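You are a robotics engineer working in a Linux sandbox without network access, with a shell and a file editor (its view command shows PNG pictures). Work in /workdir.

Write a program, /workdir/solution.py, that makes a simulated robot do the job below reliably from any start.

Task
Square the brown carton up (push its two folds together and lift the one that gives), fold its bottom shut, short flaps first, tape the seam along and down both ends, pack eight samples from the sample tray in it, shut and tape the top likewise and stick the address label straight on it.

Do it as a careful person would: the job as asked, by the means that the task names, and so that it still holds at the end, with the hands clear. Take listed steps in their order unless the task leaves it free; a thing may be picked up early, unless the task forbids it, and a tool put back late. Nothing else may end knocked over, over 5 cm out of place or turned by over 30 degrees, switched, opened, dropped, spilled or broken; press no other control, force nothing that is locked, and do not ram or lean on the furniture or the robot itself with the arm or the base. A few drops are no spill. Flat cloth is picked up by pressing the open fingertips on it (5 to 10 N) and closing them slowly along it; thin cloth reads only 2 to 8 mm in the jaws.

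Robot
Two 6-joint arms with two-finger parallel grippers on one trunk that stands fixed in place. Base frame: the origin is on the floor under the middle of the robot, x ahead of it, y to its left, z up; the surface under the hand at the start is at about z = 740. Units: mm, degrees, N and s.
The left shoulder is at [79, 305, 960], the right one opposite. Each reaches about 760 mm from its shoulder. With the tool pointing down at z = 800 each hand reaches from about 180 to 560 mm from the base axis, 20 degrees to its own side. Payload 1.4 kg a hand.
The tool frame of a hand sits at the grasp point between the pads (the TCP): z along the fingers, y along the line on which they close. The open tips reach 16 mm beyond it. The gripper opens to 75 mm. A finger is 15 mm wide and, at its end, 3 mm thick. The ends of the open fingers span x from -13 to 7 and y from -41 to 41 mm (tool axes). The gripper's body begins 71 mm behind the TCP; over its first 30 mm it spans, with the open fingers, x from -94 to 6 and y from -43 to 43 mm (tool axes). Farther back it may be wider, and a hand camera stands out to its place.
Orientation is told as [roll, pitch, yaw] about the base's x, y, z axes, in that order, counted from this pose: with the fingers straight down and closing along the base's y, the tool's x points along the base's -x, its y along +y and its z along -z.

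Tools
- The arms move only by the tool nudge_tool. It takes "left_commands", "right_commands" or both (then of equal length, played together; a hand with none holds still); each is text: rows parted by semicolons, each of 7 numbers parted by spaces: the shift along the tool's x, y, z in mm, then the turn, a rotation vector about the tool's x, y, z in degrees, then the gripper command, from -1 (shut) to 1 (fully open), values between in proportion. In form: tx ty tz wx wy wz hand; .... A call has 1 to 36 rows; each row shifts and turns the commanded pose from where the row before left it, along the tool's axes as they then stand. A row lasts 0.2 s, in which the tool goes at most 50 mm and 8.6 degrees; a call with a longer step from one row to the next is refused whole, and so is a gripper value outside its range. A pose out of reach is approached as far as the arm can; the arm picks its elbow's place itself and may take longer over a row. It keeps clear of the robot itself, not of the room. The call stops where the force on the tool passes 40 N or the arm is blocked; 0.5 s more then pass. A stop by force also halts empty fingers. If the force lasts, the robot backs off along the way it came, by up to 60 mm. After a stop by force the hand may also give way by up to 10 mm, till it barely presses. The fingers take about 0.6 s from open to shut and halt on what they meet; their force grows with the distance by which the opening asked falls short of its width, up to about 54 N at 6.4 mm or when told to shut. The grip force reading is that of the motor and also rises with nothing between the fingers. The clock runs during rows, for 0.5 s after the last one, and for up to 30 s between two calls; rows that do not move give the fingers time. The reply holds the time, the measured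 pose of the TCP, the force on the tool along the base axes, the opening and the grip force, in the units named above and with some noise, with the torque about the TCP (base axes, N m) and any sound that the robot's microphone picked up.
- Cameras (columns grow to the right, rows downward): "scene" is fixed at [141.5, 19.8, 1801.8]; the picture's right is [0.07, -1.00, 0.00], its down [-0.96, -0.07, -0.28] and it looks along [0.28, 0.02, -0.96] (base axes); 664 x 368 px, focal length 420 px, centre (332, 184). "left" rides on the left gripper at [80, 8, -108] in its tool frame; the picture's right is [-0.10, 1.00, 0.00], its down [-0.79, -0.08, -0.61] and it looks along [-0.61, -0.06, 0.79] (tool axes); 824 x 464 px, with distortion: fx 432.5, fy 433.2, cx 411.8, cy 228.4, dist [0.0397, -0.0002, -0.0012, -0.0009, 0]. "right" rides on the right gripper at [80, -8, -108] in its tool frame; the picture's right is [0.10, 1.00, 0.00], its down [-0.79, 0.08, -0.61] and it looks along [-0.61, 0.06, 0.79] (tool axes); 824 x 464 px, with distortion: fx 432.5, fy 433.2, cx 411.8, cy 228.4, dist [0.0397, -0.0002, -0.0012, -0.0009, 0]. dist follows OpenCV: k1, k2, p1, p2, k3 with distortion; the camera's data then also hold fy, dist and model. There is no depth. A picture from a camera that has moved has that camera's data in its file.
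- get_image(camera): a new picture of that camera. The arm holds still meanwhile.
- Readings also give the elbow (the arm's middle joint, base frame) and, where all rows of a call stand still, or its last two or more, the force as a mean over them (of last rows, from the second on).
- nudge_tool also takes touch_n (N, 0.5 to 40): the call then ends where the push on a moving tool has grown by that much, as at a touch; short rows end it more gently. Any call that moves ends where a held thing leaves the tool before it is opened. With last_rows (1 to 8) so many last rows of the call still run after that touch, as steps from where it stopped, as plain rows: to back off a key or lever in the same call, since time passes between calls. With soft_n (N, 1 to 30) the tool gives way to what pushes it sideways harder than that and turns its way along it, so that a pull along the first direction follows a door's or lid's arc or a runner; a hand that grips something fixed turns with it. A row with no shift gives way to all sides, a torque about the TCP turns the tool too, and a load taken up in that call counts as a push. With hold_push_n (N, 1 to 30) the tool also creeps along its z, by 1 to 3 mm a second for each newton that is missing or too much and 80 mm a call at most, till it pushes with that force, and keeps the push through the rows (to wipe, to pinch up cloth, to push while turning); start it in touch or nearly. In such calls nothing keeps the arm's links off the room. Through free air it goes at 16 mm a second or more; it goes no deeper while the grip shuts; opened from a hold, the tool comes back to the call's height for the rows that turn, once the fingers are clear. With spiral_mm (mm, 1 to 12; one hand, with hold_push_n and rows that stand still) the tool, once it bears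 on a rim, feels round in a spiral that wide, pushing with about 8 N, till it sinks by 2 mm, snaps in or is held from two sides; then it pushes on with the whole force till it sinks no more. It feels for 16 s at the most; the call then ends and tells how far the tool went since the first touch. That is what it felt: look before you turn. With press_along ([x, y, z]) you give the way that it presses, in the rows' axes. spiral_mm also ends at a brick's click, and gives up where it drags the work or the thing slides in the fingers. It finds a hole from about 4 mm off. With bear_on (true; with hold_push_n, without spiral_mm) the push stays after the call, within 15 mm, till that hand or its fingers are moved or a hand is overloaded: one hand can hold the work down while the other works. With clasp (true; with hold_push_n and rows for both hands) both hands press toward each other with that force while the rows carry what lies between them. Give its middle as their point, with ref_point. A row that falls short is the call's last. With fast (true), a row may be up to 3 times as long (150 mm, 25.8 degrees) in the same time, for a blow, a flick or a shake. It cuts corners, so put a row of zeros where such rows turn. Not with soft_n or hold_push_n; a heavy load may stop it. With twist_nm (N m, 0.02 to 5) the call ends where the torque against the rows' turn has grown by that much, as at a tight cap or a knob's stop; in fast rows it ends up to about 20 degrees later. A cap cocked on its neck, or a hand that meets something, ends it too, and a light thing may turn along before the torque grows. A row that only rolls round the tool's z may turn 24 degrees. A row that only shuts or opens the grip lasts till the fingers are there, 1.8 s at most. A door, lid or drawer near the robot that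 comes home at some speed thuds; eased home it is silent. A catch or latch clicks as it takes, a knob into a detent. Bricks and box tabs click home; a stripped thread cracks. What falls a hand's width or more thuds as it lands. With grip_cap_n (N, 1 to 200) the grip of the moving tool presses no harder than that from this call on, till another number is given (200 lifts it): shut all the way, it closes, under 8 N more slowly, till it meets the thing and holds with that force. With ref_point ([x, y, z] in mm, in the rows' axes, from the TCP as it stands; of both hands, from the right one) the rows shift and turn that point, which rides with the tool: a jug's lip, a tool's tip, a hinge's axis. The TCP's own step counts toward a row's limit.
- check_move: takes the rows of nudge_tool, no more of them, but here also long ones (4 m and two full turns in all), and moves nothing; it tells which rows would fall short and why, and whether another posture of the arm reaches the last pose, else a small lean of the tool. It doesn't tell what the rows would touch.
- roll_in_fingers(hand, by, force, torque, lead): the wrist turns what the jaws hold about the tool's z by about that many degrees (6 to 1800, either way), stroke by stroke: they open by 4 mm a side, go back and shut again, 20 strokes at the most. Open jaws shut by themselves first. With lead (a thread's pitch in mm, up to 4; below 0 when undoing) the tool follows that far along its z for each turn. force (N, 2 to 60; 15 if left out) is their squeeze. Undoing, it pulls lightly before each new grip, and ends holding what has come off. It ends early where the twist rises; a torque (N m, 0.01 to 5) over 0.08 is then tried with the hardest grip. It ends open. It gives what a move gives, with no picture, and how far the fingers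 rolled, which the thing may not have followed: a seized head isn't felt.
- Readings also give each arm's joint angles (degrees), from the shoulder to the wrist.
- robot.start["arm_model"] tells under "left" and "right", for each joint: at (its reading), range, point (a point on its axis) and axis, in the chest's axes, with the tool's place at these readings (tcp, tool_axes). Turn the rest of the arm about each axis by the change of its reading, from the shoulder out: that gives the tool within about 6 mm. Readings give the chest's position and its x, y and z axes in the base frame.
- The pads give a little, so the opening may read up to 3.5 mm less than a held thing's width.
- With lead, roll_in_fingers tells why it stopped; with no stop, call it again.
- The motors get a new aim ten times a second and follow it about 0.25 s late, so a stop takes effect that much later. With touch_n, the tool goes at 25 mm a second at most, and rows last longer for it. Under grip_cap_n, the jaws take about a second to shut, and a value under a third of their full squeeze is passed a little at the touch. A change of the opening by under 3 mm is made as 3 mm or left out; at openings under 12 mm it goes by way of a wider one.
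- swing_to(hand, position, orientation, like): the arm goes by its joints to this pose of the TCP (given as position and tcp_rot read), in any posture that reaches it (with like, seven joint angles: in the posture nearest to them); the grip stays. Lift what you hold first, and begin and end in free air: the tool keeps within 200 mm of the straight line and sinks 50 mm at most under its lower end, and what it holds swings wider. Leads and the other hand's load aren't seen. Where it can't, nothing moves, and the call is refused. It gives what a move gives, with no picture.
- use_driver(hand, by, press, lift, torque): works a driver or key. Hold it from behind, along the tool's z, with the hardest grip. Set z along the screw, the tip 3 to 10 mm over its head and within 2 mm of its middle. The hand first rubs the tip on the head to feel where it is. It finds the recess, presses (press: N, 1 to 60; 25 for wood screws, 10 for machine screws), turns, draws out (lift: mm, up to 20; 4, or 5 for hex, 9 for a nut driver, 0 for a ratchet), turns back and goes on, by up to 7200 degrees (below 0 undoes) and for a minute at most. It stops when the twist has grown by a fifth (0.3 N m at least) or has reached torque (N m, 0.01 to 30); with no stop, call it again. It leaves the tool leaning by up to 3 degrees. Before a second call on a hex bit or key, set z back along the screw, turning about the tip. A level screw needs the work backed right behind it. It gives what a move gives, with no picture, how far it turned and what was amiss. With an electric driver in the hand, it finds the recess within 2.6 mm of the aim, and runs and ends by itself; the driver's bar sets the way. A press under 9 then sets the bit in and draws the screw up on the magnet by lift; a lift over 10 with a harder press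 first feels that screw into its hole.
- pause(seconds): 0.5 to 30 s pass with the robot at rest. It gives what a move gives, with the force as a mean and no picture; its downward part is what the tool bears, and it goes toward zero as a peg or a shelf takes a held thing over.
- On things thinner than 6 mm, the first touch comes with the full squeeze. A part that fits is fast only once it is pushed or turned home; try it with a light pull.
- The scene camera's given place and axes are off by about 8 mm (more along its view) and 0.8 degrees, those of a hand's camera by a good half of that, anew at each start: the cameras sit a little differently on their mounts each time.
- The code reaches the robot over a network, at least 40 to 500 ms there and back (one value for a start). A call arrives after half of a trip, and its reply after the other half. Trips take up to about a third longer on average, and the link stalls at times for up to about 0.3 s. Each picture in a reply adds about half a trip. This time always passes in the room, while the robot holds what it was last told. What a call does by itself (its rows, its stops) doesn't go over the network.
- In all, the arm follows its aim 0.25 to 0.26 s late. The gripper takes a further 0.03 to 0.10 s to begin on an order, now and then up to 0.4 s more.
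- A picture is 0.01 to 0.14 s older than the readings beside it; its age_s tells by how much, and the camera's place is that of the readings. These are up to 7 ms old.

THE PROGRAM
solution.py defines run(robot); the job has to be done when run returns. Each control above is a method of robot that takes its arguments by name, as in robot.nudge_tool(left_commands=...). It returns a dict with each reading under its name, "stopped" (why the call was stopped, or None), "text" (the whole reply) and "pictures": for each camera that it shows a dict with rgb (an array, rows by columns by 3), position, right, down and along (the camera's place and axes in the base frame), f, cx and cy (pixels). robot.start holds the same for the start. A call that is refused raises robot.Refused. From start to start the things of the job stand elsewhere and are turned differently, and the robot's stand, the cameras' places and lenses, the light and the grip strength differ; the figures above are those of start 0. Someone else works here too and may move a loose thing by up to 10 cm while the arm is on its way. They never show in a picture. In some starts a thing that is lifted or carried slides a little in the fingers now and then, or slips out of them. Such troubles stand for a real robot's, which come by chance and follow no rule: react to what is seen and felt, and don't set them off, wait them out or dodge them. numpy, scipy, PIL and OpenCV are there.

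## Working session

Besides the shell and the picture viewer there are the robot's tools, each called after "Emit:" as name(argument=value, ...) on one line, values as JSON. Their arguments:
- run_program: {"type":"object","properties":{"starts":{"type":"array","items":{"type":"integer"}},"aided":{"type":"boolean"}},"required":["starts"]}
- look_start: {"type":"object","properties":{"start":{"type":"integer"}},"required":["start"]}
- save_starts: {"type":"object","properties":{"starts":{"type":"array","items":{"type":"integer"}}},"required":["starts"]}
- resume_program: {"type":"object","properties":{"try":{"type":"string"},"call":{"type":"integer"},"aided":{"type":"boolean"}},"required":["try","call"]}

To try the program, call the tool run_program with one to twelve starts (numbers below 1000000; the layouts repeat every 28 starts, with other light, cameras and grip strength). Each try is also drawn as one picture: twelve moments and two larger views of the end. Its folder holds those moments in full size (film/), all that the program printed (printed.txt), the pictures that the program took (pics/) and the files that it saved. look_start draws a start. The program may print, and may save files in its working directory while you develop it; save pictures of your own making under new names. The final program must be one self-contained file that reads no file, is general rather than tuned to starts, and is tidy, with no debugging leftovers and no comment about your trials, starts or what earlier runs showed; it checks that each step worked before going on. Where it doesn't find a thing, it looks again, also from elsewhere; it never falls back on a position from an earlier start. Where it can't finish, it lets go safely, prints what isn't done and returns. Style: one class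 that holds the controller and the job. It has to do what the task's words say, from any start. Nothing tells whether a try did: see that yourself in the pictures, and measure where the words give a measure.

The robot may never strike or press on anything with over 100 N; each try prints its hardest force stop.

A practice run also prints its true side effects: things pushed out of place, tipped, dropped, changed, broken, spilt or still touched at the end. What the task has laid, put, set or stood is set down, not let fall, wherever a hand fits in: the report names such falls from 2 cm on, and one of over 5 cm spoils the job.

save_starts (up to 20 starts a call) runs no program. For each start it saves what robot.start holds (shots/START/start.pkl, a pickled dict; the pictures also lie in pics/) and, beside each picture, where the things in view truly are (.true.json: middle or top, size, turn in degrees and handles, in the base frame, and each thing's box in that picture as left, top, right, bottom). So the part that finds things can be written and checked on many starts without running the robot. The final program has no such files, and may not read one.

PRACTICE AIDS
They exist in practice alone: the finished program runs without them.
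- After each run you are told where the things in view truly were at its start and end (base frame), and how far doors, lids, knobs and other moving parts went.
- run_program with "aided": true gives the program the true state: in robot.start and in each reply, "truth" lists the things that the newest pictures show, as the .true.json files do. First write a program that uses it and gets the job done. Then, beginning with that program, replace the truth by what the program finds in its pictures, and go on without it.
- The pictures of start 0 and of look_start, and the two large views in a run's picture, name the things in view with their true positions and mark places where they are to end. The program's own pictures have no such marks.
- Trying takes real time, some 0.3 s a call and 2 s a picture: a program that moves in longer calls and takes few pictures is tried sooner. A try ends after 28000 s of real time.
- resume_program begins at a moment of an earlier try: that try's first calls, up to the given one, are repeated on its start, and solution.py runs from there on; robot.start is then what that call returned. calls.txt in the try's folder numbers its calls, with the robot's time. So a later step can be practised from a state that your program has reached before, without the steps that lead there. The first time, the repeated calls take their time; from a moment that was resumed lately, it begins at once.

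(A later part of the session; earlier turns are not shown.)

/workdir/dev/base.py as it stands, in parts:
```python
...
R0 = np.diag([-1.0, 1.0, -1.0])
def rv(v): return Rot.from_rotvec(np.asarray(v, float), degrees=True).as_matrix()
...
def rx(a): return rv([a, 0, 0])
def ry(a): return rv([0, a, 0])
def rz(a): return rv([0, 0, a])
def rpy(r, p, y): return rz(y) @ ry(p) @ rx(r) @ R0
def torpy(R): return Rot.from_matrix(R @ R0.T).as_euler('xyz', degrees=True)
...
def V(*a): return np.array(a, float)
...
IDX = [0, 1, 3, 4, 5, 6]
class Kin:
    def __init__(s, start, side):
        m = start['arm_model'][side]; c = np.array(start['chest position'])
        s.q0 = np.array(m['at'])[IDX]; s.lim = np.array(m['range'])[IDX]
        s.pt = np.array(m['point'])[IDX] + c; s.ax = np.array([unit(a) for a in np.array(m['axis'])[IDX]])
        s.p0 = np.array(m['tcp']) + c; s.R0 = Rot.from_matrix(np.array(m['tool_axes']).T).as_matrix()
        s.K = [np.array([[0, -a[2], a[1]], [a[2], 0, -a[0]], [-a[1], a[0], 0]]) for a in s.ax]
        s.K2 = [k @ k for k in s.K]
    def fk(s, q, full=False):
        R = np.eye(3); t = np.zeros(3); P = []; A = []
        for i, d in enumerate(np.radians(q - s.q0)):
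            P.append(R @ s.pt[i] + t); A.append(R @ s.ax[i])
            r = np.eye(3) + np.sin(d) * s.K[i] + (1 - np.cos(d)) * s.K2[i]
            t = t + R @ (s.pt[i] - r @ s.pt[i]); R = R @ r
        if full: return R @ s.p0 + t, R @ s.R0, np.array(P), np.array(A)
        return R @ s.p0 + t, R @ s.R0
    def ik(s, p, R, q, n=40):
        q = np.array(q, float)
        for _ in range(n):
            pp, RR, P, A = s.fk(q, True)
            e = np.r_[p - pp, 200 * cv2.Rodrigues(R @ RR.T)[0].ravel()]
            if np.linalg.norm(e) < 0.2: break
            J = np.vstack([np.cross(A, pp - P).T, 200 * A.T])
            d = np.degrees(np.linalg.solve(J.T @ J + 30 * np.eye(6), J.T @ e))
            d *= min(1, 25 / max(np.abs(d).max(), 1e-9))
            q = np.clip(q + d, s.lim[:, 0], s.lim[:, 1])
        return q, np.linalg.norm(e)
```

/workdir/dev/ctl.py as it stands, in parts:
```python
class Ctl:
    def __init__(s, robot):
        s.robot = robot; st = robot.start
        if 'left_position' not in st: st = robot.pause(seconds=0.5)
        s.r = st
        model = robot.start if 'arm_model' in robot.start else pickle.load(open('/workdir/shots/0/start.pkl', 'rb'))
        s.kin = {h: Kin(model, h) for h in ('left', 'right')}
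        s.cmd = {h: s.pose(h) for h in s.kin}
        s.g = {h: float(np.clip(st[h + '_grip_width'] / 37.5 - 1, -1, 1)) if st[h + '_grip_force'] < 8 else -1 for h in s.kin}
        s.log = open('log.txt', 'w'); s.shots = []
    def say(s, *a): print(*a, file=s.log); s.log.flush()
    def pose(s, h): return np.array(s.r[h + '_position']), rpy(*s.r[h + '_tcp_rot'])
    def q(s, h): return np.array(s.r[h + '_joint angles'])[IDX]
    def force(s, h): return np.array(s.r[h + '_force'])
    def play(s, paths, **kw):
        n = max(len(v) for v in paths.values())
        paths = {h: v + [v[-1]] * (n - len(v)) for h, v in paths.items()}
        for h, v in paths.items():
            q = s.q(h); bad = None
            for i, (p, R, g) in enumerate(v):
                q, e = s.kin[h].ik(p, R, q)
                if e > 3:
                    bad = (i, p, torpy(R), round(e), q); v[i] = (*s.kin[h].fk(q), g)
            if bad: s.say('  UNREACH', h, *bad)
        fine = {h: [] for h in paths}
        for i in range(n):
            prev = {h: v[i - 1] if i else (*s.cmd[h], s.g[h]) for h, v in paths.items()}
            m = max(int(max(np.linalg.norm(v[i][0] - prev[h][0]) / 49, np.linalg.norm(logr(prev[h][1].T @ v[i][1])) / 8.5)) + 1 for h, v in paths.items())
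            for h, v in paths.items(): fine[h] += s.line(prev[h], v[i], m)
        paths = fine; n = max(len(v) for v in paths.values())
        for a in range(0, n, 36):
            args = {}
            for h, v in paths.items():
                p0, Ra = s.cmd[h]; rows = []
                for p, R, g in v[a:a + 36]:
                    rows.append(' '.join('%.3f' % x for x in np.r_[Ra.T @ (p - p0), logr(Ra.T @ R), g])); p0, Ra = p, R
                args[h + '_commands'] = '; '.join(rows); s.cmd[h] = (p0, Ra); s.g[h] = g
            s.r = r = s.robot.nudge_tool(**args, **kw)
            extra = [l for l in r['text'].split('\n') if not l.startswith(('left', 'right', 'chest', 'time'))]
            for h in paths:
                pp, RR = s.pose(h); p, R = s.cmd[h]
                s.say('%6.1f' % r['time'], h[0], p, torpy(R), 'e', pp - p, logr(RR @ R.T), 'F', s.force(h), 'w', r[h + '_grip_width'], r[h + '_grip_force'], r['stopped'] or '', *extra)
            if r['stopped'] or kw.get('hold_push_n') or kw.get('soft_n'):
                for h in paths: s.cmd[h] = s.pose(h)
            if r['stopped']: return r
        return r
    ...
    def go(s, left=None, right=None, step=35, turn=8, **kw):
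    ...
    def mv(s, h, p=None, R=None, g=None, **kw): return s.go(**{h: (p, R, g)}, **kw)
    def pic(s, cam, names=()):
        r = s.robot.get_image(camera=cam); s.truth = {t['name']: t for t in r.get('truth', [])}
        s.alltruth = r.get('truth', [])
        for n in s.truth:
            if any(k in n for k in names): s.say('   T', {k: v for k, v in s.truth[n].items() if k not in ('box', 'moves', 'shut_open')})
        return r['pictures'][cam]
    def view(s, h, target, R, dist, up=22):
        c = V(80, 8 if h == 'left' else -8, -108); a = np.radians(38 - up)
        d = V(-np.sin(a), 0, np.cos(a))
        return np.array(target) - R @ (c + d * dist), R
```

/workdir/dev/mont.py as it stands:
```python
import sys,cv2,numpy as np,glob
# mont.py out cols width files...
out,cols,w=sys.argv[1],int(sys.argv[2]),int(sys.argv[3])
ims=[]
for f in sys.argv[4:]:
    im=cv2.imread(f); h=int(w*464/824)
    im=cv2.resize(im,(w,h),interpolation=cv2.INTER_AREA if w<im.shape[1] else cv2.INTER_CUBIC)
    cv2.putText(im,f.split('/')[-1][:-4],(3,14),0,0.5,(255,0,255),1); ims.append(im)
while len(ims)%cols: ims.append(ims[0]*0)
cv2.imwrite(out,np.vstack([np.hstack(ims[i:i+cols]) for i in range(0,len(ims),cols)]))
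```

View /workdir/tmp/a.png

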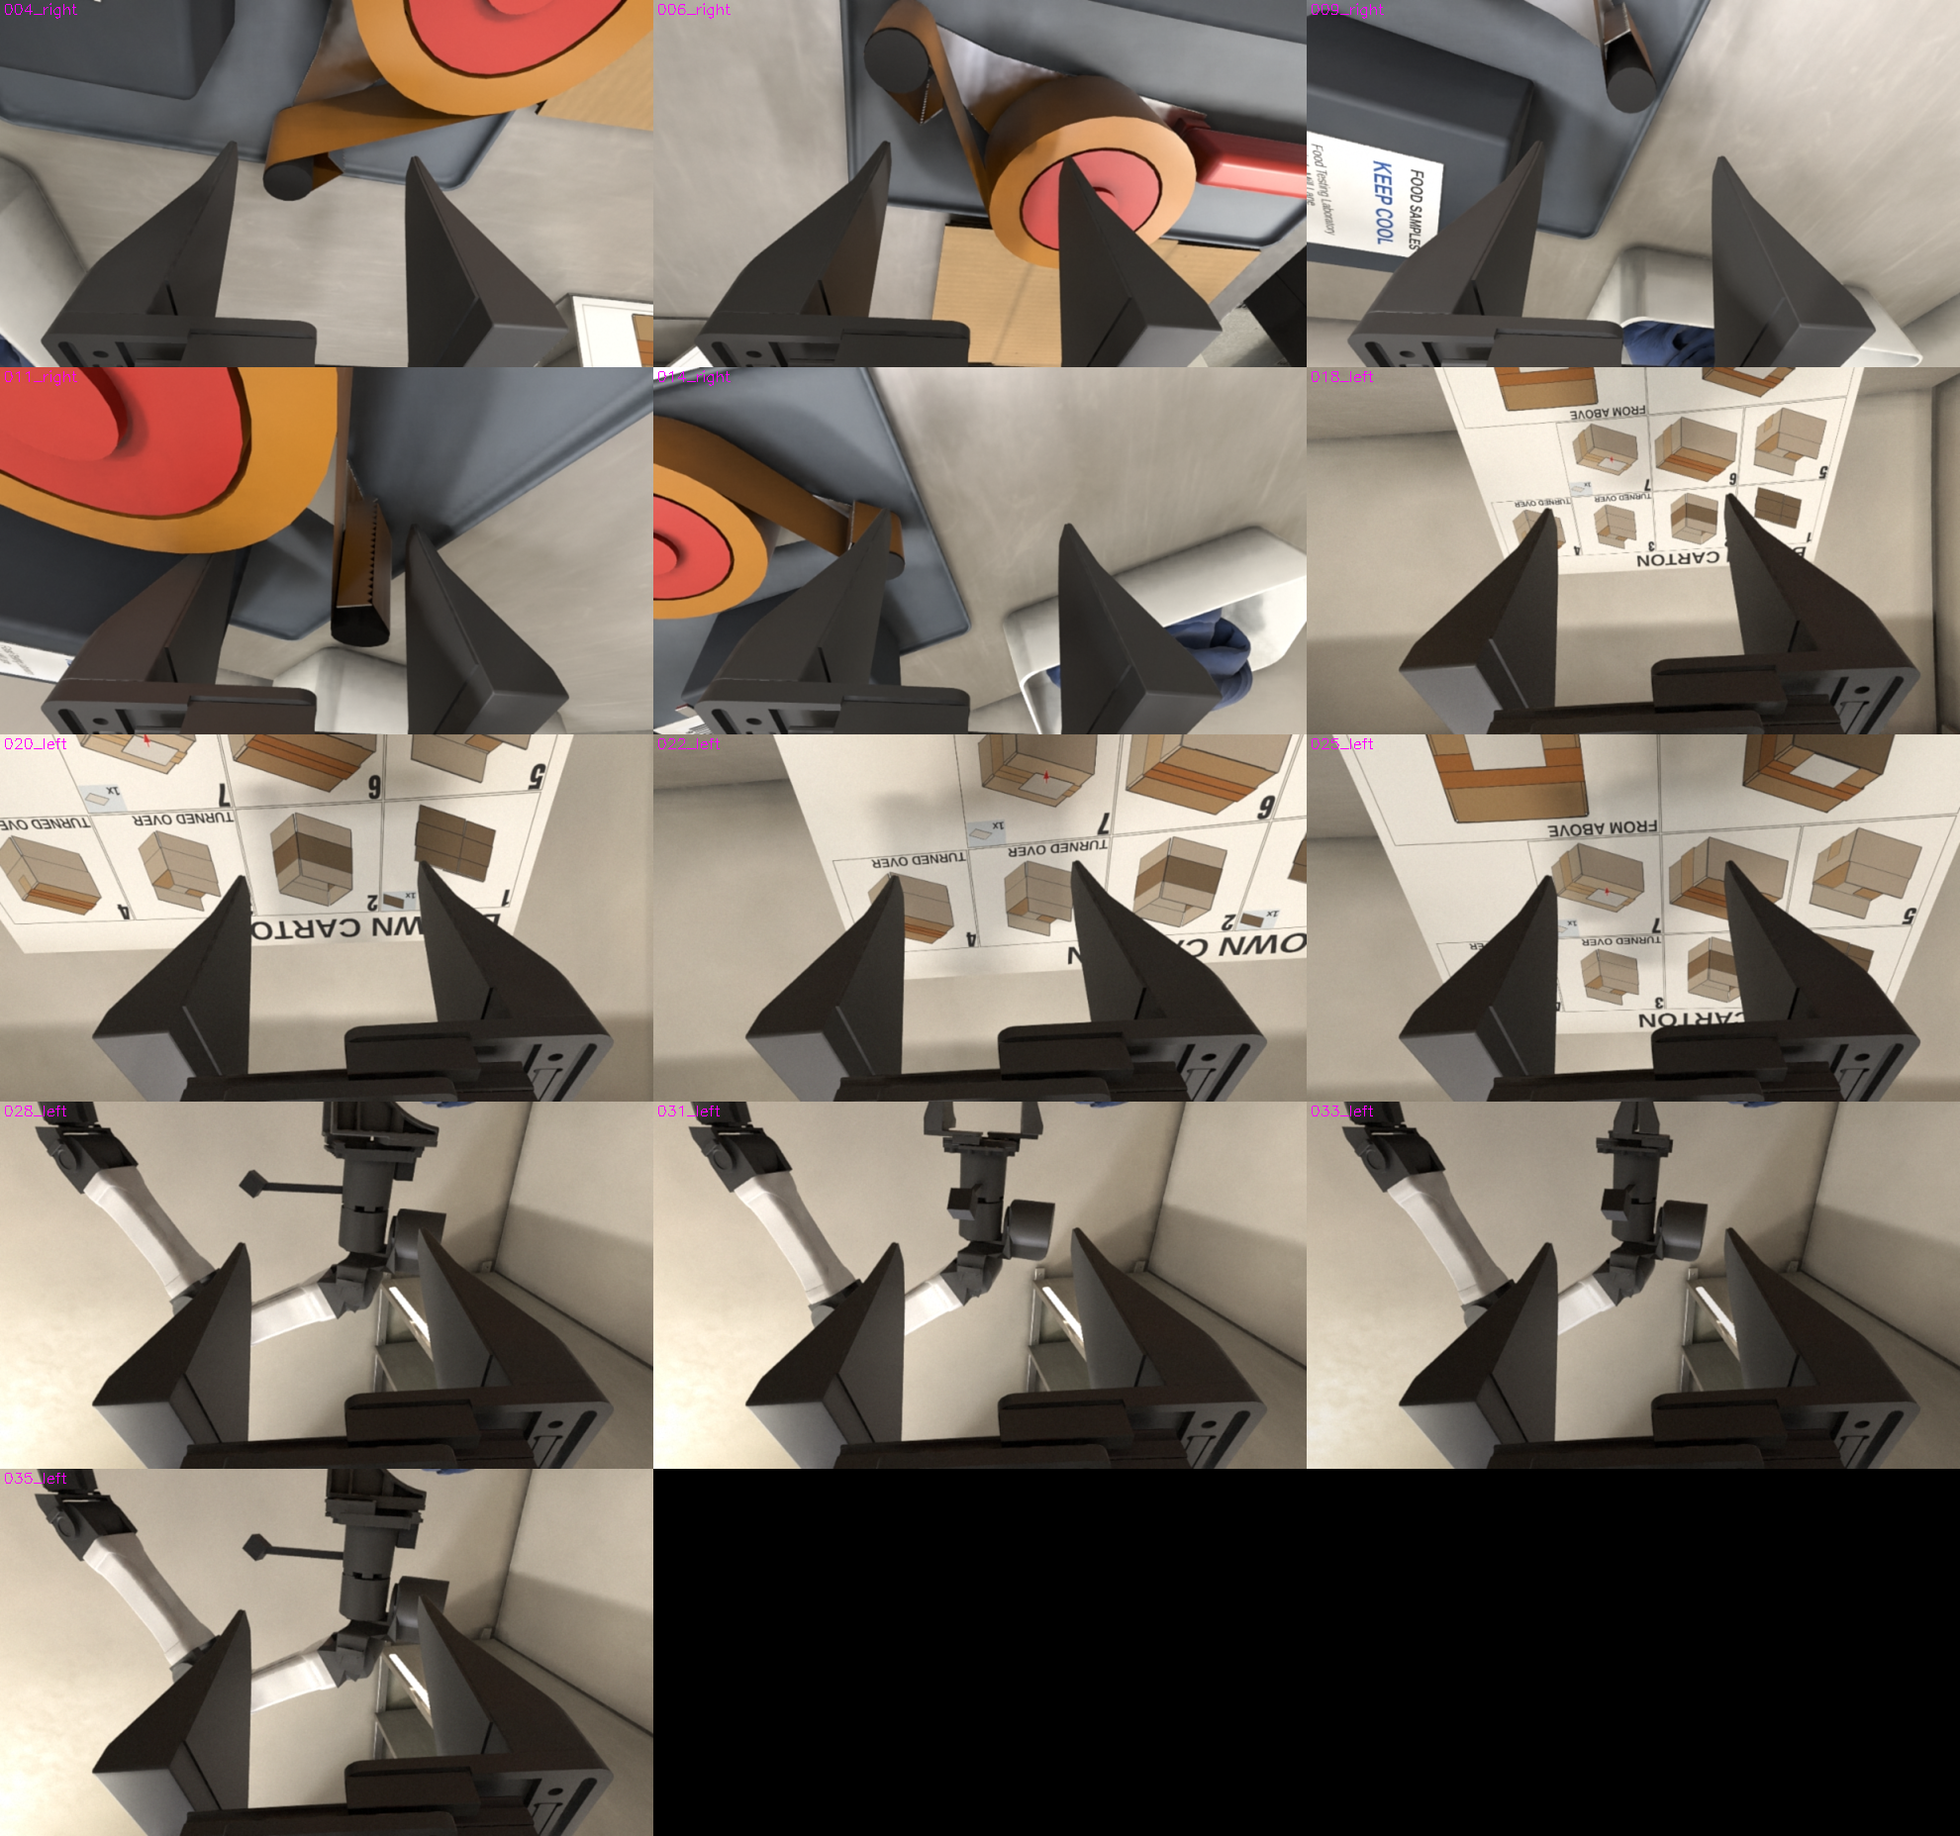

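```bash
cd /workdir/runs/006_start0; python3 -c "
import cv2,numpy as np
a=cv2.imread('pics/025_left.png')[::-1,::-1][200:,100:700]
b=cv2.imread('../004_start0/pics/034_left.png')[::-1,::-1][264:,100:700]
cv2.imwrite('/workdir/tmp/a.png',cv2.resize(np.vstack([a,b]),None,fx=2,fy=2,interpolation=cv2.INTER_CUBIC))
import os;print(cv2.imread('film.png').shape, cv2.imread('film/'+sorted(os.listdir('film'))[-1]).shape)
"; ls film
```

```text
(1000, 1280, 3) (400, 640, 3)
00_0s.png
01_5s.png
02_5s.png
03_15s.png
04_25s.png
05_25s.png
06_31s.png
07_31s.png
08_37s.png
09_44s.png
10_44s.png
11_49s.png
```

View /workdir/tmp/a.png

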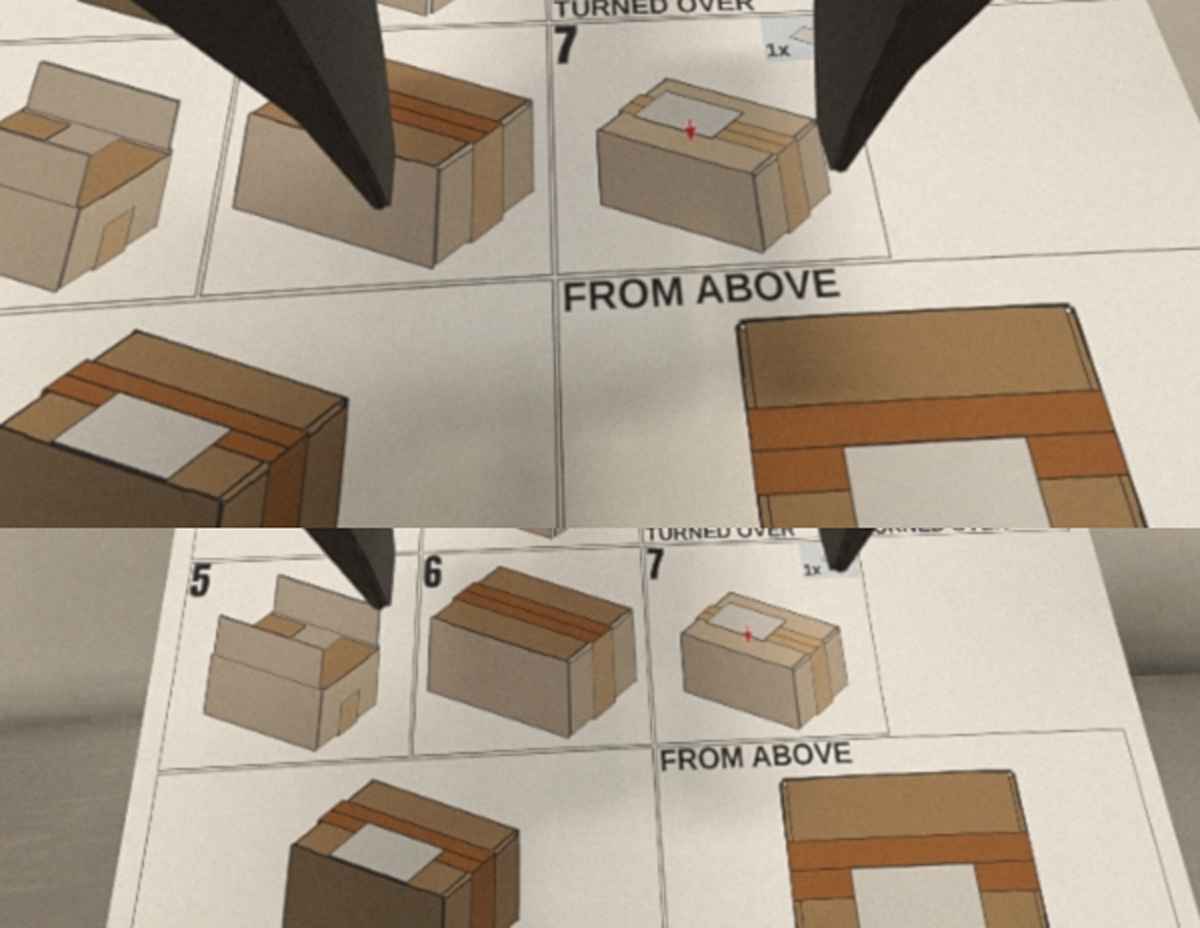

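View /workdir/runs/006_start0/film.png

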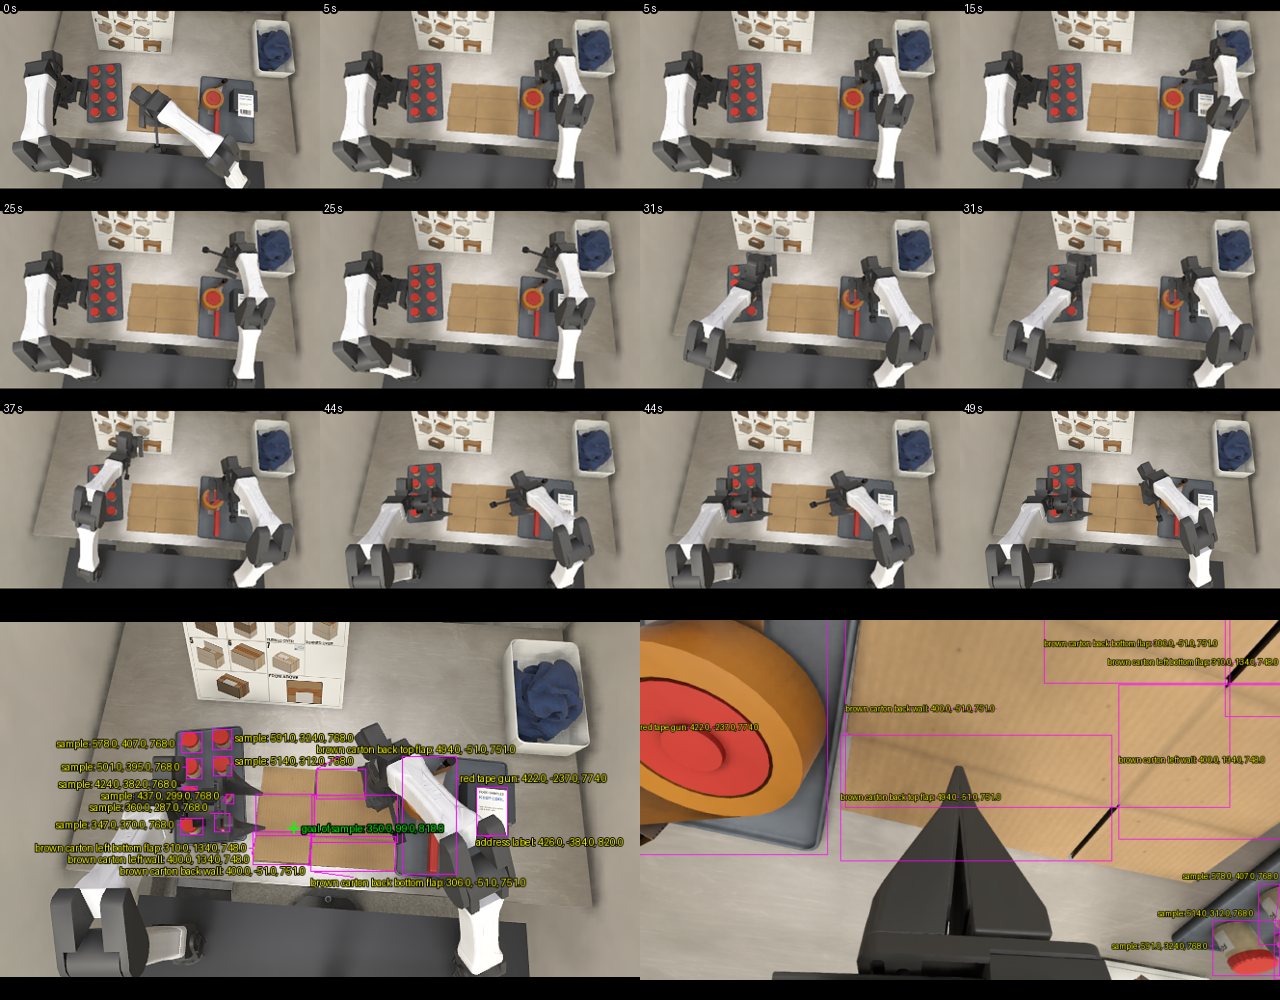

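```bash
cd /workdir
python3 - <<'E'
exec(open('dev/base.py').read())
np.set_printoptions(precision=2)
for i in (0,5,9):
  s=pickle.load(open(f'shots/{i}/start.pkl','rb'))
  for h in ('left','right'):
    k=Kin(s,h)
    p,R,P,A=k.fk(np.array([0,0,90,90,90,0.]),True)
    print(h,p,torpy(R),P[1:].ravel())
print(A)
print(Kin(s,'left').fk(np.array([0,0,90,90,90,0.]),True)[3])
E
```

```text
left [ 281.01  299.96 1043.88] [-0. -0.  0.] [  79.96  299.94  960.2    79.97  299.95 1224.21  324.98  300.04 1284.22  364.43  300.01 1210.25  324.99  300.06 1174.92]
right [ 280.99 -299.96 1043.89] [ 0. -0. -0.] [  80.02 -299.98  960.2    80.04 -299.97 1224.2   325.   -299.91 1284.24  364.45 -299.98 1210.21  324.97 -300.   1174.94]
left [ 281.16  300.06 1043.58] [-0.01 -0.   -0.  ] [  80.12  300.12  959.9    80.1   300.06 1223.89  325.08  300.06 1283.88  364.62  300.06 1209.84  325.17  300.11 1174.58]
right [ 281.05 -299.97 1043.58] [ 0.   -0.01 -0.  ] [  80.08 -299.9   959.9    80.06 -299.85 1223.95  325.08 -299.88 1283.93  364.57 -299.93 1209.91  325.11 -299.93 1174.62]
left [ 280.85  300.02 1043.83] [-0. -0. -0.] [  79.86  299.98  960.1    79.95  299.95 1224.1   324.9   299.9  1284.12  364.37  300.   1210.06  324.88  299.96 1174.82]
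right [ 280.9  -299.95 1043.85] [-0.   -0.    0.01] [  79.91 -299.99  960.1    79.94 -299.98 1224.16  324.92 -300.   1284.13  364.4  -299.93 1210.1   324.88 -300.02 1174.83]
[[ 0.  0.  1.]
 [-0.  1.  0.]
 [-0.  1. -0.]
 [-0.  1. -0.]
 [-1. -0. -0.]
 [ 0.  0. -1.]]
[[ 0.  0. -1.]
 [ 0.  1.  0.]
 [ 0.  1. -0.]
 [ 0.  1. -0.]
 [ 1. -0.  0.]
 [-0.  0.  1.]]
```

```bash
cd /workdir; python3 - <<'E'
s=open('dev/base.py').read()
s=s[:s.index('class Kin')]
s+='''LIM = np.array([[-148, 173], [-88, 118], [2, 175], [-88, 88], [2, 178], [-118, 118.]])
UP, FORE, BEND = 264.0, np.hypot(245, 60), np.degrees(np.arctan2(60, 245))
def fk(h, q, full=False):
    s = 1 if h == 'right' else -1
    A = rz(s * q[0]); sh = V(60, -300 * s, 960) + A @ V(20, 0, 0)
    el = sh + A @ ry(q[1]) @ V(0, 0, UP); p4 = el + A @ ry(q[1] + q[2] - 90) @ V(245, 0, 60)
    B = A @ ry(q[1] + q[2] + q[3] - 180); w = p4 + B @ V(0, 0, -74)
    R = B @ rx(-s * (q[4] - 90)) @ rz(-s * q[5]) @ R0
    p = w + R @ V(44, 0, 166.3)
    return (p, R, [sh, el, p4, w], B) if full else (p, R)
def ik(h, p, R):
    s = 1 if h == 'right' else -1
    w = p - R @ V(44, 0, 166.3) - V(60, -300 * s, 960)
    a = np.arctan2(w[1], w[0]); c, n = np.cos(a), np.sin(a)
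    M = np.array([[c, n, 0], [-n, c, 0], [0, 0, 1]]) @ R @ R0
    pitch = np.arctan2(M[0, 2], M[2, 2]); lean = -np.arcsin(np.clip(M[1, 2], -1, 1)); spin = np.arctan2(M[1, 0], M[1, 1])
    r, z = np.hypot(w[0], w[1]) - 20 + 74 * np.sin(pitch), w[2] + 74 * np.cos(pitch)
    d = np.hypot(r, z)
    e = np.arccos(np.clip((d * d - UP * UP - FORE * FORE) / (2 * UP * FORE), -1, 1))
    q2 = np.degrees(np.arctan2(r, z) - np.arctan2(FORE * np.sin(e), UP + FORE * np.cos(e)))
    q3 = np.degrees(e) + BEND
    q = V(s * np.degrees(a), q2, q3, np.degrees(pitch) + 180 - q2 - q3, 90 - s * np.degrees(lean), -s * np.degrees(spin))
    return q, min((q - LIM[:, 0]).min(), (LIM[:, 1] - q).min(), (UP + FORE - d - 2) * 0.7)
'''
open('dev/base.py','w').write(s)
exec(s)
st=pickle.load(open('shots/0/start.pkl','rb'))
for h in ('left','right'):
    print(ik(h,np.array(st[h+'_position']),rpy(*st[h+'_tcp_rot'])), st[h+'_joint angles'])
print(ik('left',V(560,230,980),rpy(0,-50,0)), [9.9, 18.3, 0.0, 94.9, 17.8, 97.5, 7.1])
print(ik('right',V(480-9.2,-139,813.9),rv([1.5,-6.5,.2])@rpy(0,-25,-90)),[25.5, 44.5, 0.0, 80.6, 59.7, 113.9, 117.7])
print('max radial reach of TCP from J1 axis vs height and outward tilt (margin>=3)')
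for z in (750,800,850,900,950,1000,1050):
    print(z,[ (t,[(min(x),max(x)) if x else None for x in [[r for r in range(50,800,5) if ik('right',V(60+r,-300,z),rpy(0,-t,0))[1]>3]]][0]) for t in (-20,0,15,30,45,60,90)])
s=open('dev/ctl.py').read()
s=s.replace("""        model = robot.start if 'arm_model' in robot.start else pickle.load(open('/workdir/shots/0/start.pkl', 'rb'))
        s.kin = {h: Kin(model, h) for h in ('left', 'right')}
""","        s.kin = ('left', 'right')\n")
a=s.index("            q = s.q(h); bad"); b=s.index("        fine = {h")
s=s[:a]+"""            for i, (p, R, g) in enumerate(v):
                q, m = ik(h, p, R)
                if m < -0.5: raise RuntimeError(f'UNREACH {h} {i}/{len(v)} {p} {torpy(R)} {q} {m:.1f}')
"""+s[b:]
s=s.replace("'chest', 'time'))]","'chest', 'time', 'stops so far'))]")
open('dev/ctl.py','w').write(s)
E
cat > dev/e3.py <<'E'
def run(robot):
    c = Ctl(robot)
    # side views of the right hand
    c.mv('right', [350, -100, 900], rpy(0, 0, 0))
    c.mv('left', *c.view('left', [370, -100, 990], rpy(0, -74, -90), 300, 22))
    c.pic('left')
    c.mv('right', [394, -56, 900], rpy(0, 0, -80)); c.pic('left')
    c.mv('right', g=-1); c.pic('left')
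    c.mv('right', [350, -100, 900], rpy(0, 0, 0)); c.pic('left')
    # start 6: folds at y=159 and -211, x=350
    RL, RR = rpy(0, 0, 0), rpy(0, 0, 0)
    RL, RR = rpy(0, -10, -80), rpy(0, -10, 80)
    c.go(left=([350, 175, 880], RL, -0.2), right=([350, -228, 880], RR, -0.2))
    c.go(left=([350, 175, 770],), right=([350, -228, 770],))
    c.pic('left'); c.pic('right')
    c.mv('left', [350, 175, 745], touch_n=4, step=3)
    c.mv('left', c.cmd['left'][0] + V(0, 0, 2))
    c.mv('right', [350, -228, 745], touch_n=4, step=3)
    c.mv('right', c.cmd['right'][0] + V(0, 0, 3))
    pl, pr = c.cmd['left'][0], c.cmd['right'][0]
    for k in range(1, 6):
        c.go(left=(pl - V(0, 3 * k, 0),), right=(pr + V(0, 3 * k, 0),)); 
    c.pic('scene', ['wall'])
    pr = c.cmd['right'][0]
    for a in (5, 10, 20, 35, 50, 70, 90):
        t = np.radians(a)
        c.mv('right', pr + V(0, 150 * (1 - np.cos(t)), 150 * np.sin(t)), step=8)
        c.pic('right', ['left wall']); c.pic('scene')
    c.mv('right', c.cmd['right'][0] + V(0, -100, 30))
    c.pic('scene', ['wall'])
    robot.pause(seconds=5)
    c.pic('scene', ['wall'])
E
cat dev/base.py dev/ctl.py dev/e3.py > solution.py
```

```text
(array([-15. ,   8. ,  89.5,  82.2,  90.1, -15.4]), np.float64(5.806728206276787)) [-15.0, 7.9, 0.0, 89.6, 82.1, 90.1, -15.4]
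(array([53.5, 36. , 61.2, 82.4, 90.3, 53.3]), np.float64(5.555329929285946)) [53.5, 36.1, 0.0, 61.0, 82.6, 90.3, 53.2]
(array([ 9.9, 18.1, 95.3, 17. , 97.6,  6.4]), np.float64(71.00609311636599)) [9.9, 18.3, 0.0, 94.9, 17.8, 97.5, 7.1]
(array([ 25.5,  44.5,  80.6,  59.8, 113.9, 117.8]), np.float64(0.21035115193279807)) [25.5, 44.5, 0.0, 80.6, 59.7, 113.9, 117.7]
max radial reach of TCP from J1 axis vs height and outward tilt (margin>=3)
750 [(-20, (50, 400)), (0, (70, 485)), (15, (135, 545)), (30, (200, 610)), (45, (260, 665)), (60, (335, 710)), (90, (600, 740))]
800 [(-20, (50, 385)), (0, (50, 475)), (15, (95, 540)), (30, (175, 605)), (45, (250, 665)), (60, (305, 715)), (90, (580, 755))]
850 [(-20, (50, 360)), (0, (50, 465)), (15, (50, 530)), (30, (75, 595)), (45, (200, 660)), (60, (295, 710)), (90, (545, 765))]
900 [(-20, (50, 315)), (0, (50, 445)), (15, (50, 515)), (30, (50, 580)), (45, (120, 645)), (60, (185, 705)), (90, (485, 770))]
950 [(-20, (60, 225)), (0, (50, 405)), (15, (50, 490)), (30, (50, 560)), (45, (90, 630)), (60, (165, 690)), (90, (355, 765))]
1000 [(-20, None), (0, (120, 330)), (15, (80, 460)), (30, (60, 530)), (45, (90, 605)), (60, (125, 675)), (90, (315, 760))]
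1050 [(-20, None), (0, None), (15, (145, 395)), (30, (95, 495)), (45, (90, 575)), (60, (125, 650)), (90, (225, 750))]
```

Emit:
run_program(starts=[6], aided=true)

```text
start 6: the program ran to its end; ended at 46 s after 48 calls; force stops 0; side effects: fs carton left is still touched; picture: runs/007_start6/film.png
truly, at the start (base frame, mm): brown carton middle [350.0, 49.0, 742.0], turned -90.0 degrees; sample middle [402.0, 427.0, 768.0], turned -110.0 degrees; brown carton inside top [300.0, 49.0, 818.0], turned -90.0 degrees; sample middle [325.0, 442.0, 768.0], turned -99.0 degrees; sample middle [310.0, 359.0, 768.0], turned -92.0 degrees; sample middle [479.0, 412.0, 768.0], turned -96.0 degrees; sample middle [233.0, 374.0, 768.0], turned -106.0 degrees; sample middle [249.0, 456.0, 768.0], turned -113.0 degrees; sample middle [386.0, 345.0, 768.0], turned -103.0 degrees; sample middle [463.0, 330.0, 768.0], turned -89.0 degrees; address label middle [385.0, -464.0, 820.0], turned -90.0 degrees; brown carton left bottom flap middle [260.0, 84.0, 748.0], turned to 0.0 degrees (shut 90.0, open 0.0); brown carton front bottom flap middle [256.0, 49.0, 742.0], turned to 0.0 degrees (shut 90.0, open 0.0); brown carton left wall middle [350.0, 84.0, 748.0], turned to 2.0 degrees (shut 90.0, open 0.0); brown carton back bottom flap middle [256.0, -101.0, 751.0], turned to 0.0 degrees (shut 90.0, open 0.0); brown carton back wall middle [350.0, -101.0, 751.0], turned to 178.0 degrees (shut 90.0, open 0.0)
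truly, at the end (base frame, mm): brown carton middle [349.0, 44.0, 742.0], turned -90.0 degrees; sample middle [402.0, 427.0, 768.0], turned -110.0 degrees; sample middle [325.0, 442.0, 768.0], turned -99.0 degrees; sample middle [310.0, 359.0, 768.0], turned -92.0 degrees; sample middle [233.0, 374.0, 768.0], turned -106.0 degrees; sample middle [249.0, 456.0, 768.0], turned -113.0 degrees; sample middle [386.0, 345.0, 768.0], turned -103.0 degrees; sample middle [463.0, 330.0, 768.0], turned -89.0 degrees; address label middle [385.0, -464.0, 820.0], turned -90.0 degrees; brown carton left wall middle [350.0, 79.0, 748.0], turned to 2.0 degrees (shut 90.0, open 0.0); brown carton left bottom flap middle [260.0, 80.0, 748.0], turned to 0.0 degrees (shut 90.0, open 0.0); brown carton left top flap middle [440.0, 79.0, 748.0], turned to 0.0 degrees (shut 90.0, open 0.0); brown carton front bottom flap middle [256.0, 45.0, 742.0], turned to 0.2 degrees (shut 90.0, open 0.0); brown carton front top flap middle [443.0, 44.0, 742.0], turned to 0.2 degrees (shut 90.0, open 0.0); brown carton back wall middle [349.0, -106.0, 751.0], turned to 178.0 degrees (shut 90.0, open 0.0); brown carton back top flap middle [443.0, -106.0, 751.0], turned to 0.2 degrees (shut 90.0, open 0.0)
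truly, parts that move: brown carton left bottom flap turns from 90 (shut) to 0 (open) degrees: 0 at the start, 0 to 0 on the way, 0 at the end; brown carton front bottom flap turns from 90 (shut) to 0 (open) degrees: 0 at the start, 0 to 0.2 on the way, 0.2 at the end; brown carton left wall turns from 90 (shut) to 0 (open) degrees: 2 at the start, 2 to 2 on the way, 2 at the end; brown carton back bottom flap turns from 90 (shut) to 0 (open) degrees: 0 at the start, 0 to 0 on the way, 0 at the end; brown carton back wall turns from 90 (shut) to 0 (open) degrees: 178 at the start, 178 to 178 on the way, 178 at the end; brown carton back top flap turns from 90 (shut) to 0 (open) degrees: 0 at the start, 0 to 0.2 on the way, 0.2 at the end; brown carton front top flap turns from 90 (shut) to 0 (open) degrees: 0 at the start, 0 to 0.2 on the way, 0.2 at the end; brown carton left top flap turns from 90 (shut) to 0 (open) degrees: 0 at the start, 0 to 0 on the way, 0 at the end
```

```bash
cd /workdir/runs/007_start6; grep -v "   T" log.txt | cut -c1-330 | tail -30; ls pics/*.png | tr '\n' ' '; python3 /workdir/dev/mont.py /workdir/tmp/a.png 3 660 $(ls pics/*.png | sort | tail -n +4 | head -9)
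```

```text
   5.3 l [ 362.    74.1 1037.1] [  0. -74. -90.] e [-0.3 -0.6 -1.1] [0.2 0.1 0.2] F [-3.1  0.1 -0.8] w 75.1 0.1 
   8.2 r [394. -56. 900.] [  0.   0. -80.] e [-0.3 -0.9 -0.9] [-0.  -0.   0.2] F [-1.3 -0.1 -0.7] w 75.1 0.0 
   9.6 r [394. -56. 900.] [  0.   0. -80.] e [ 0.2 -0.7 -0.3] [ 0.  -0.2  0.3] F [0.7 1.3 0.1] w 0.0 41.9 
  12.5 r [ 350. -100.  900.] [-0.  0.  0.] e [-0.7 -0.4 -0.4] [-0.1  0.1  0. ] F [-1.2 -0.6 -0.6] w 0.0 41.9 
  15.4 l [350. 175. 880.] [  0. -10. -80.] e [0.5 0.8 1.4] [-0.4  0.1 -0.3] F [0.7 0.1 1.4] w 30.4 0.2 
  15.4 r [ 350. -228.  880.] [  0. -10.  80.] e [-1.  -0.1 -0.3] [-0.2  0.  -0.4] F [ 1.4  1.2 -0.8] w 30.1 0.1 
  16.8 l [350. 175. 770.] [  0. -10. -80.] e [ 0.  -0.2  1.5] [-0.3  0.1 -0.2] F [-0.2  0.4  1.1] w 30.4 0.1 
  16.8 r [ 350. -228.  770.] [  0. -10.  80.] e [0.  0.5 1.3] [-0.1 -0.1 -0.3] F [-0.1 -0.1  1.3] w 30.1 0.1 
  19.1 l [350. 175. 745.] [  0. -10. -80.] e [-0.4  0.1 11.6] [-0.4  0.2 -0.2] F [-1.4  1.1  2. ] w 30.4 0.2 stopped in row 8 (left hand): the force on the tool changed by as much as was asked; the commanded pose now lies on the row's line, as far along as the tool got stopped in row 8 (left hand): the force on the tool changed 
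  19.9 l [349.6 175.1 758.6] [ -0.3 -10.4 -80.1] e [ 0.1 -0.2 -1.7] [ 0.2 -0.2 -0.1] F [ 0.1  0.4 -0.4] w 30.4 0.2 
  21.9 r [ 350. -228.  745.] [  0. -10.  80.] e [-0.5 -0.2 13.2] [-0.3  0.1 -0.4] F [ 1.3 -0.5  2. ] w 30.1 0.1 stopped in row 7 (right hand): the force on the tool changed by as much as was asked; the commanded pose now lies on the row's line, as far along as the tool got stopped in row 7 (right hand): the force on the tool cha
  22.6 r [ 349.5 -228.2  761.2] [ 0.  -9.7 79.6] e [-0.1  0.  -0.8] [0. 0. 0.] F [ 0.6  0.8 -1.2] w 30.1 0.1 
  23.4 l [349.6 172.1 758.6] [ -0.3 -10.4 -80.1] e [ 0.1 -0.4 -1.3] [ 0.1 -0.3 -0.2] F [0.1 1.1 0.5] w 30.4 0.1 
  23.4 r [ 349.5 -225.2  761.2] [ 0.  -9.7 79.6] e [-0.7 -0.6 -0.8] [ 0.  -0.   0.2] F [-0.8 -0.5 -0.7] w 30.1 0.1 
  24.2 l [349.6 169.1 758.6] [ -0.3 -10.4 -80.1] e [-0.4  0.6 -1.8] [ 0.3 -0.1 -0.3] F [-0.6  2.5  1.7] w 30.4 0.1 
  24.2 r [ 349.5 -222.2  761.2] [ 0.  -9.7 79.6] e [-0.2 -0.4 -0.5] [-0.1 -0.1  0.3] F [-1.9 -2.2  0.4] w 30.1 0.1 
  24.9 l [349.6 166.1 758.6] [ -0.3 -10.4 -80.1] e [-0.4  2.9 -1.4] [ 0.9 -0.  -0.4] F [-1.6  3.2  0.9] w 30.4 0.2 
  24.9 r [ 349.5 -219.2  761.2] [ 0.  -9.7 79.6] e [-0.4 -2.7 -0.1] [-0.6 -0.1  0.3] F [-1.4 -2.3  0.4] w 30.1 0.0 
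  25.7 l [349.6 163.1 758.6] [ -0.3 -10.4 -80.1] e [-0.6  5.5 -1.4] [ 1.6 -0.  -0.3] F [-0.8  2.8  2.8] w 30.4 0.0 
  25.7 r [ 349.5 -216.2  761.2] [ 0.  -9.7 79.6] e [-0.5 -5.2  0.3] [-1.2  0.   0.3] F [-2.  -2.6  0.4] w 30.1 0.0 
  26.5 l [349.6 160.1 758.6] [ -0.3 -10.4 -80.1] e [-0.9  8.1 -1.1] [ 2.4 -0.1 -0.4] F [0.4 3.4 3.4] w 30.4 0.1 
  26.5 r [ 349.5 -213.2  761.2] [ 0.  -9.7 79.6] e [-0.5 -7.7  0.4] [-2.1 -0.1  0.3] F [-1.3 -4.9  1.3] w 29.9 0.2 
  27.6 r [ 349.5 -212.6  774.3] [ 0.  -9.7 79.6] e [-1.2 -6.2 -2. ] [-1.7  0.1  0.4] F [ 0.1 -1.9 -2.1] w 30.1 0.0 
  28.8 r [ 349.5 -210.9  787.2] [ 0.  -9.7 79.6] e [-1.6 -6.8 -1.5] [-1.9  0.3  0.4] F [ 0.7 -2.9 -1.7] w 30.1 0.1 
  30.4 r [ 349.5 -204.2  812.5] [ 0.  -9.7 79.6] e [-0.7 -3.8 -1.5] [-0.7  0.1  0.3] F [-0.5 -1.1 -0.8] w 30.1 0.0 
  32.1 r [ 349.5 -186.1  847.2] [ 0.  -9.7 79.6] e [-1.4 -0.8 -3. ] [-0.1 -0.1  0.3] F [-0.1  0.2 -0.9] w 30.1 0.0 
  34.0 r [ 349.5 -159.6  876.1] [ 0.  -9.7 79.6] e [-0.4  0.4 -1.7] [ 0.3 -0.1  0.3] F [-1.5 -1.  -1. ] w 30.1 0.1 
  36.1 r [ 349.5 -114.5  902.2] [ 0.  -9.7 79.6] e [-1.8  0.7 -1.4] [ 0.5 -0.1  0.3] F [-0.9 -1.1 -1.6] w 30.1 0.1 
  38.3 r [349.5 -63.2 911.2] [ 0.  -9.7 79.6] e [-0.5  1.   0.3] [ 0.5 -0.1  0.3] F [-1.4 -2.7 -1. ] w 30.1 0.0 
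  39.7 r [ 349.5 -163.2  941.2] [ 0.  -9.7 79.6] e [ 1.   0.2 -0.6] [-0.2 -0.3 -0.2] F [3.1 1.1 0.3] w 30.1 0.1 
pics/000_left.png pics/000_right.png pics/000_scene.png pics/004_left.png pics/006_left.png pics/008_left.png pics/011_left.png pics/014_left.png pics/015_right.png pics/027_scene.png pics/029_right.png pics/030_scene.png pics/032_right.png pics/033_scene.png pics/035_right.png pics/036_scene.png pics/038_right.png pics/039_scene.png pics/041_right.png pics/042_scene.png pics/044_right.png pics/045_scene.png pics/047_right.png pics/048_scene.png pics/050_scene.png pics/053_scene.png 
```

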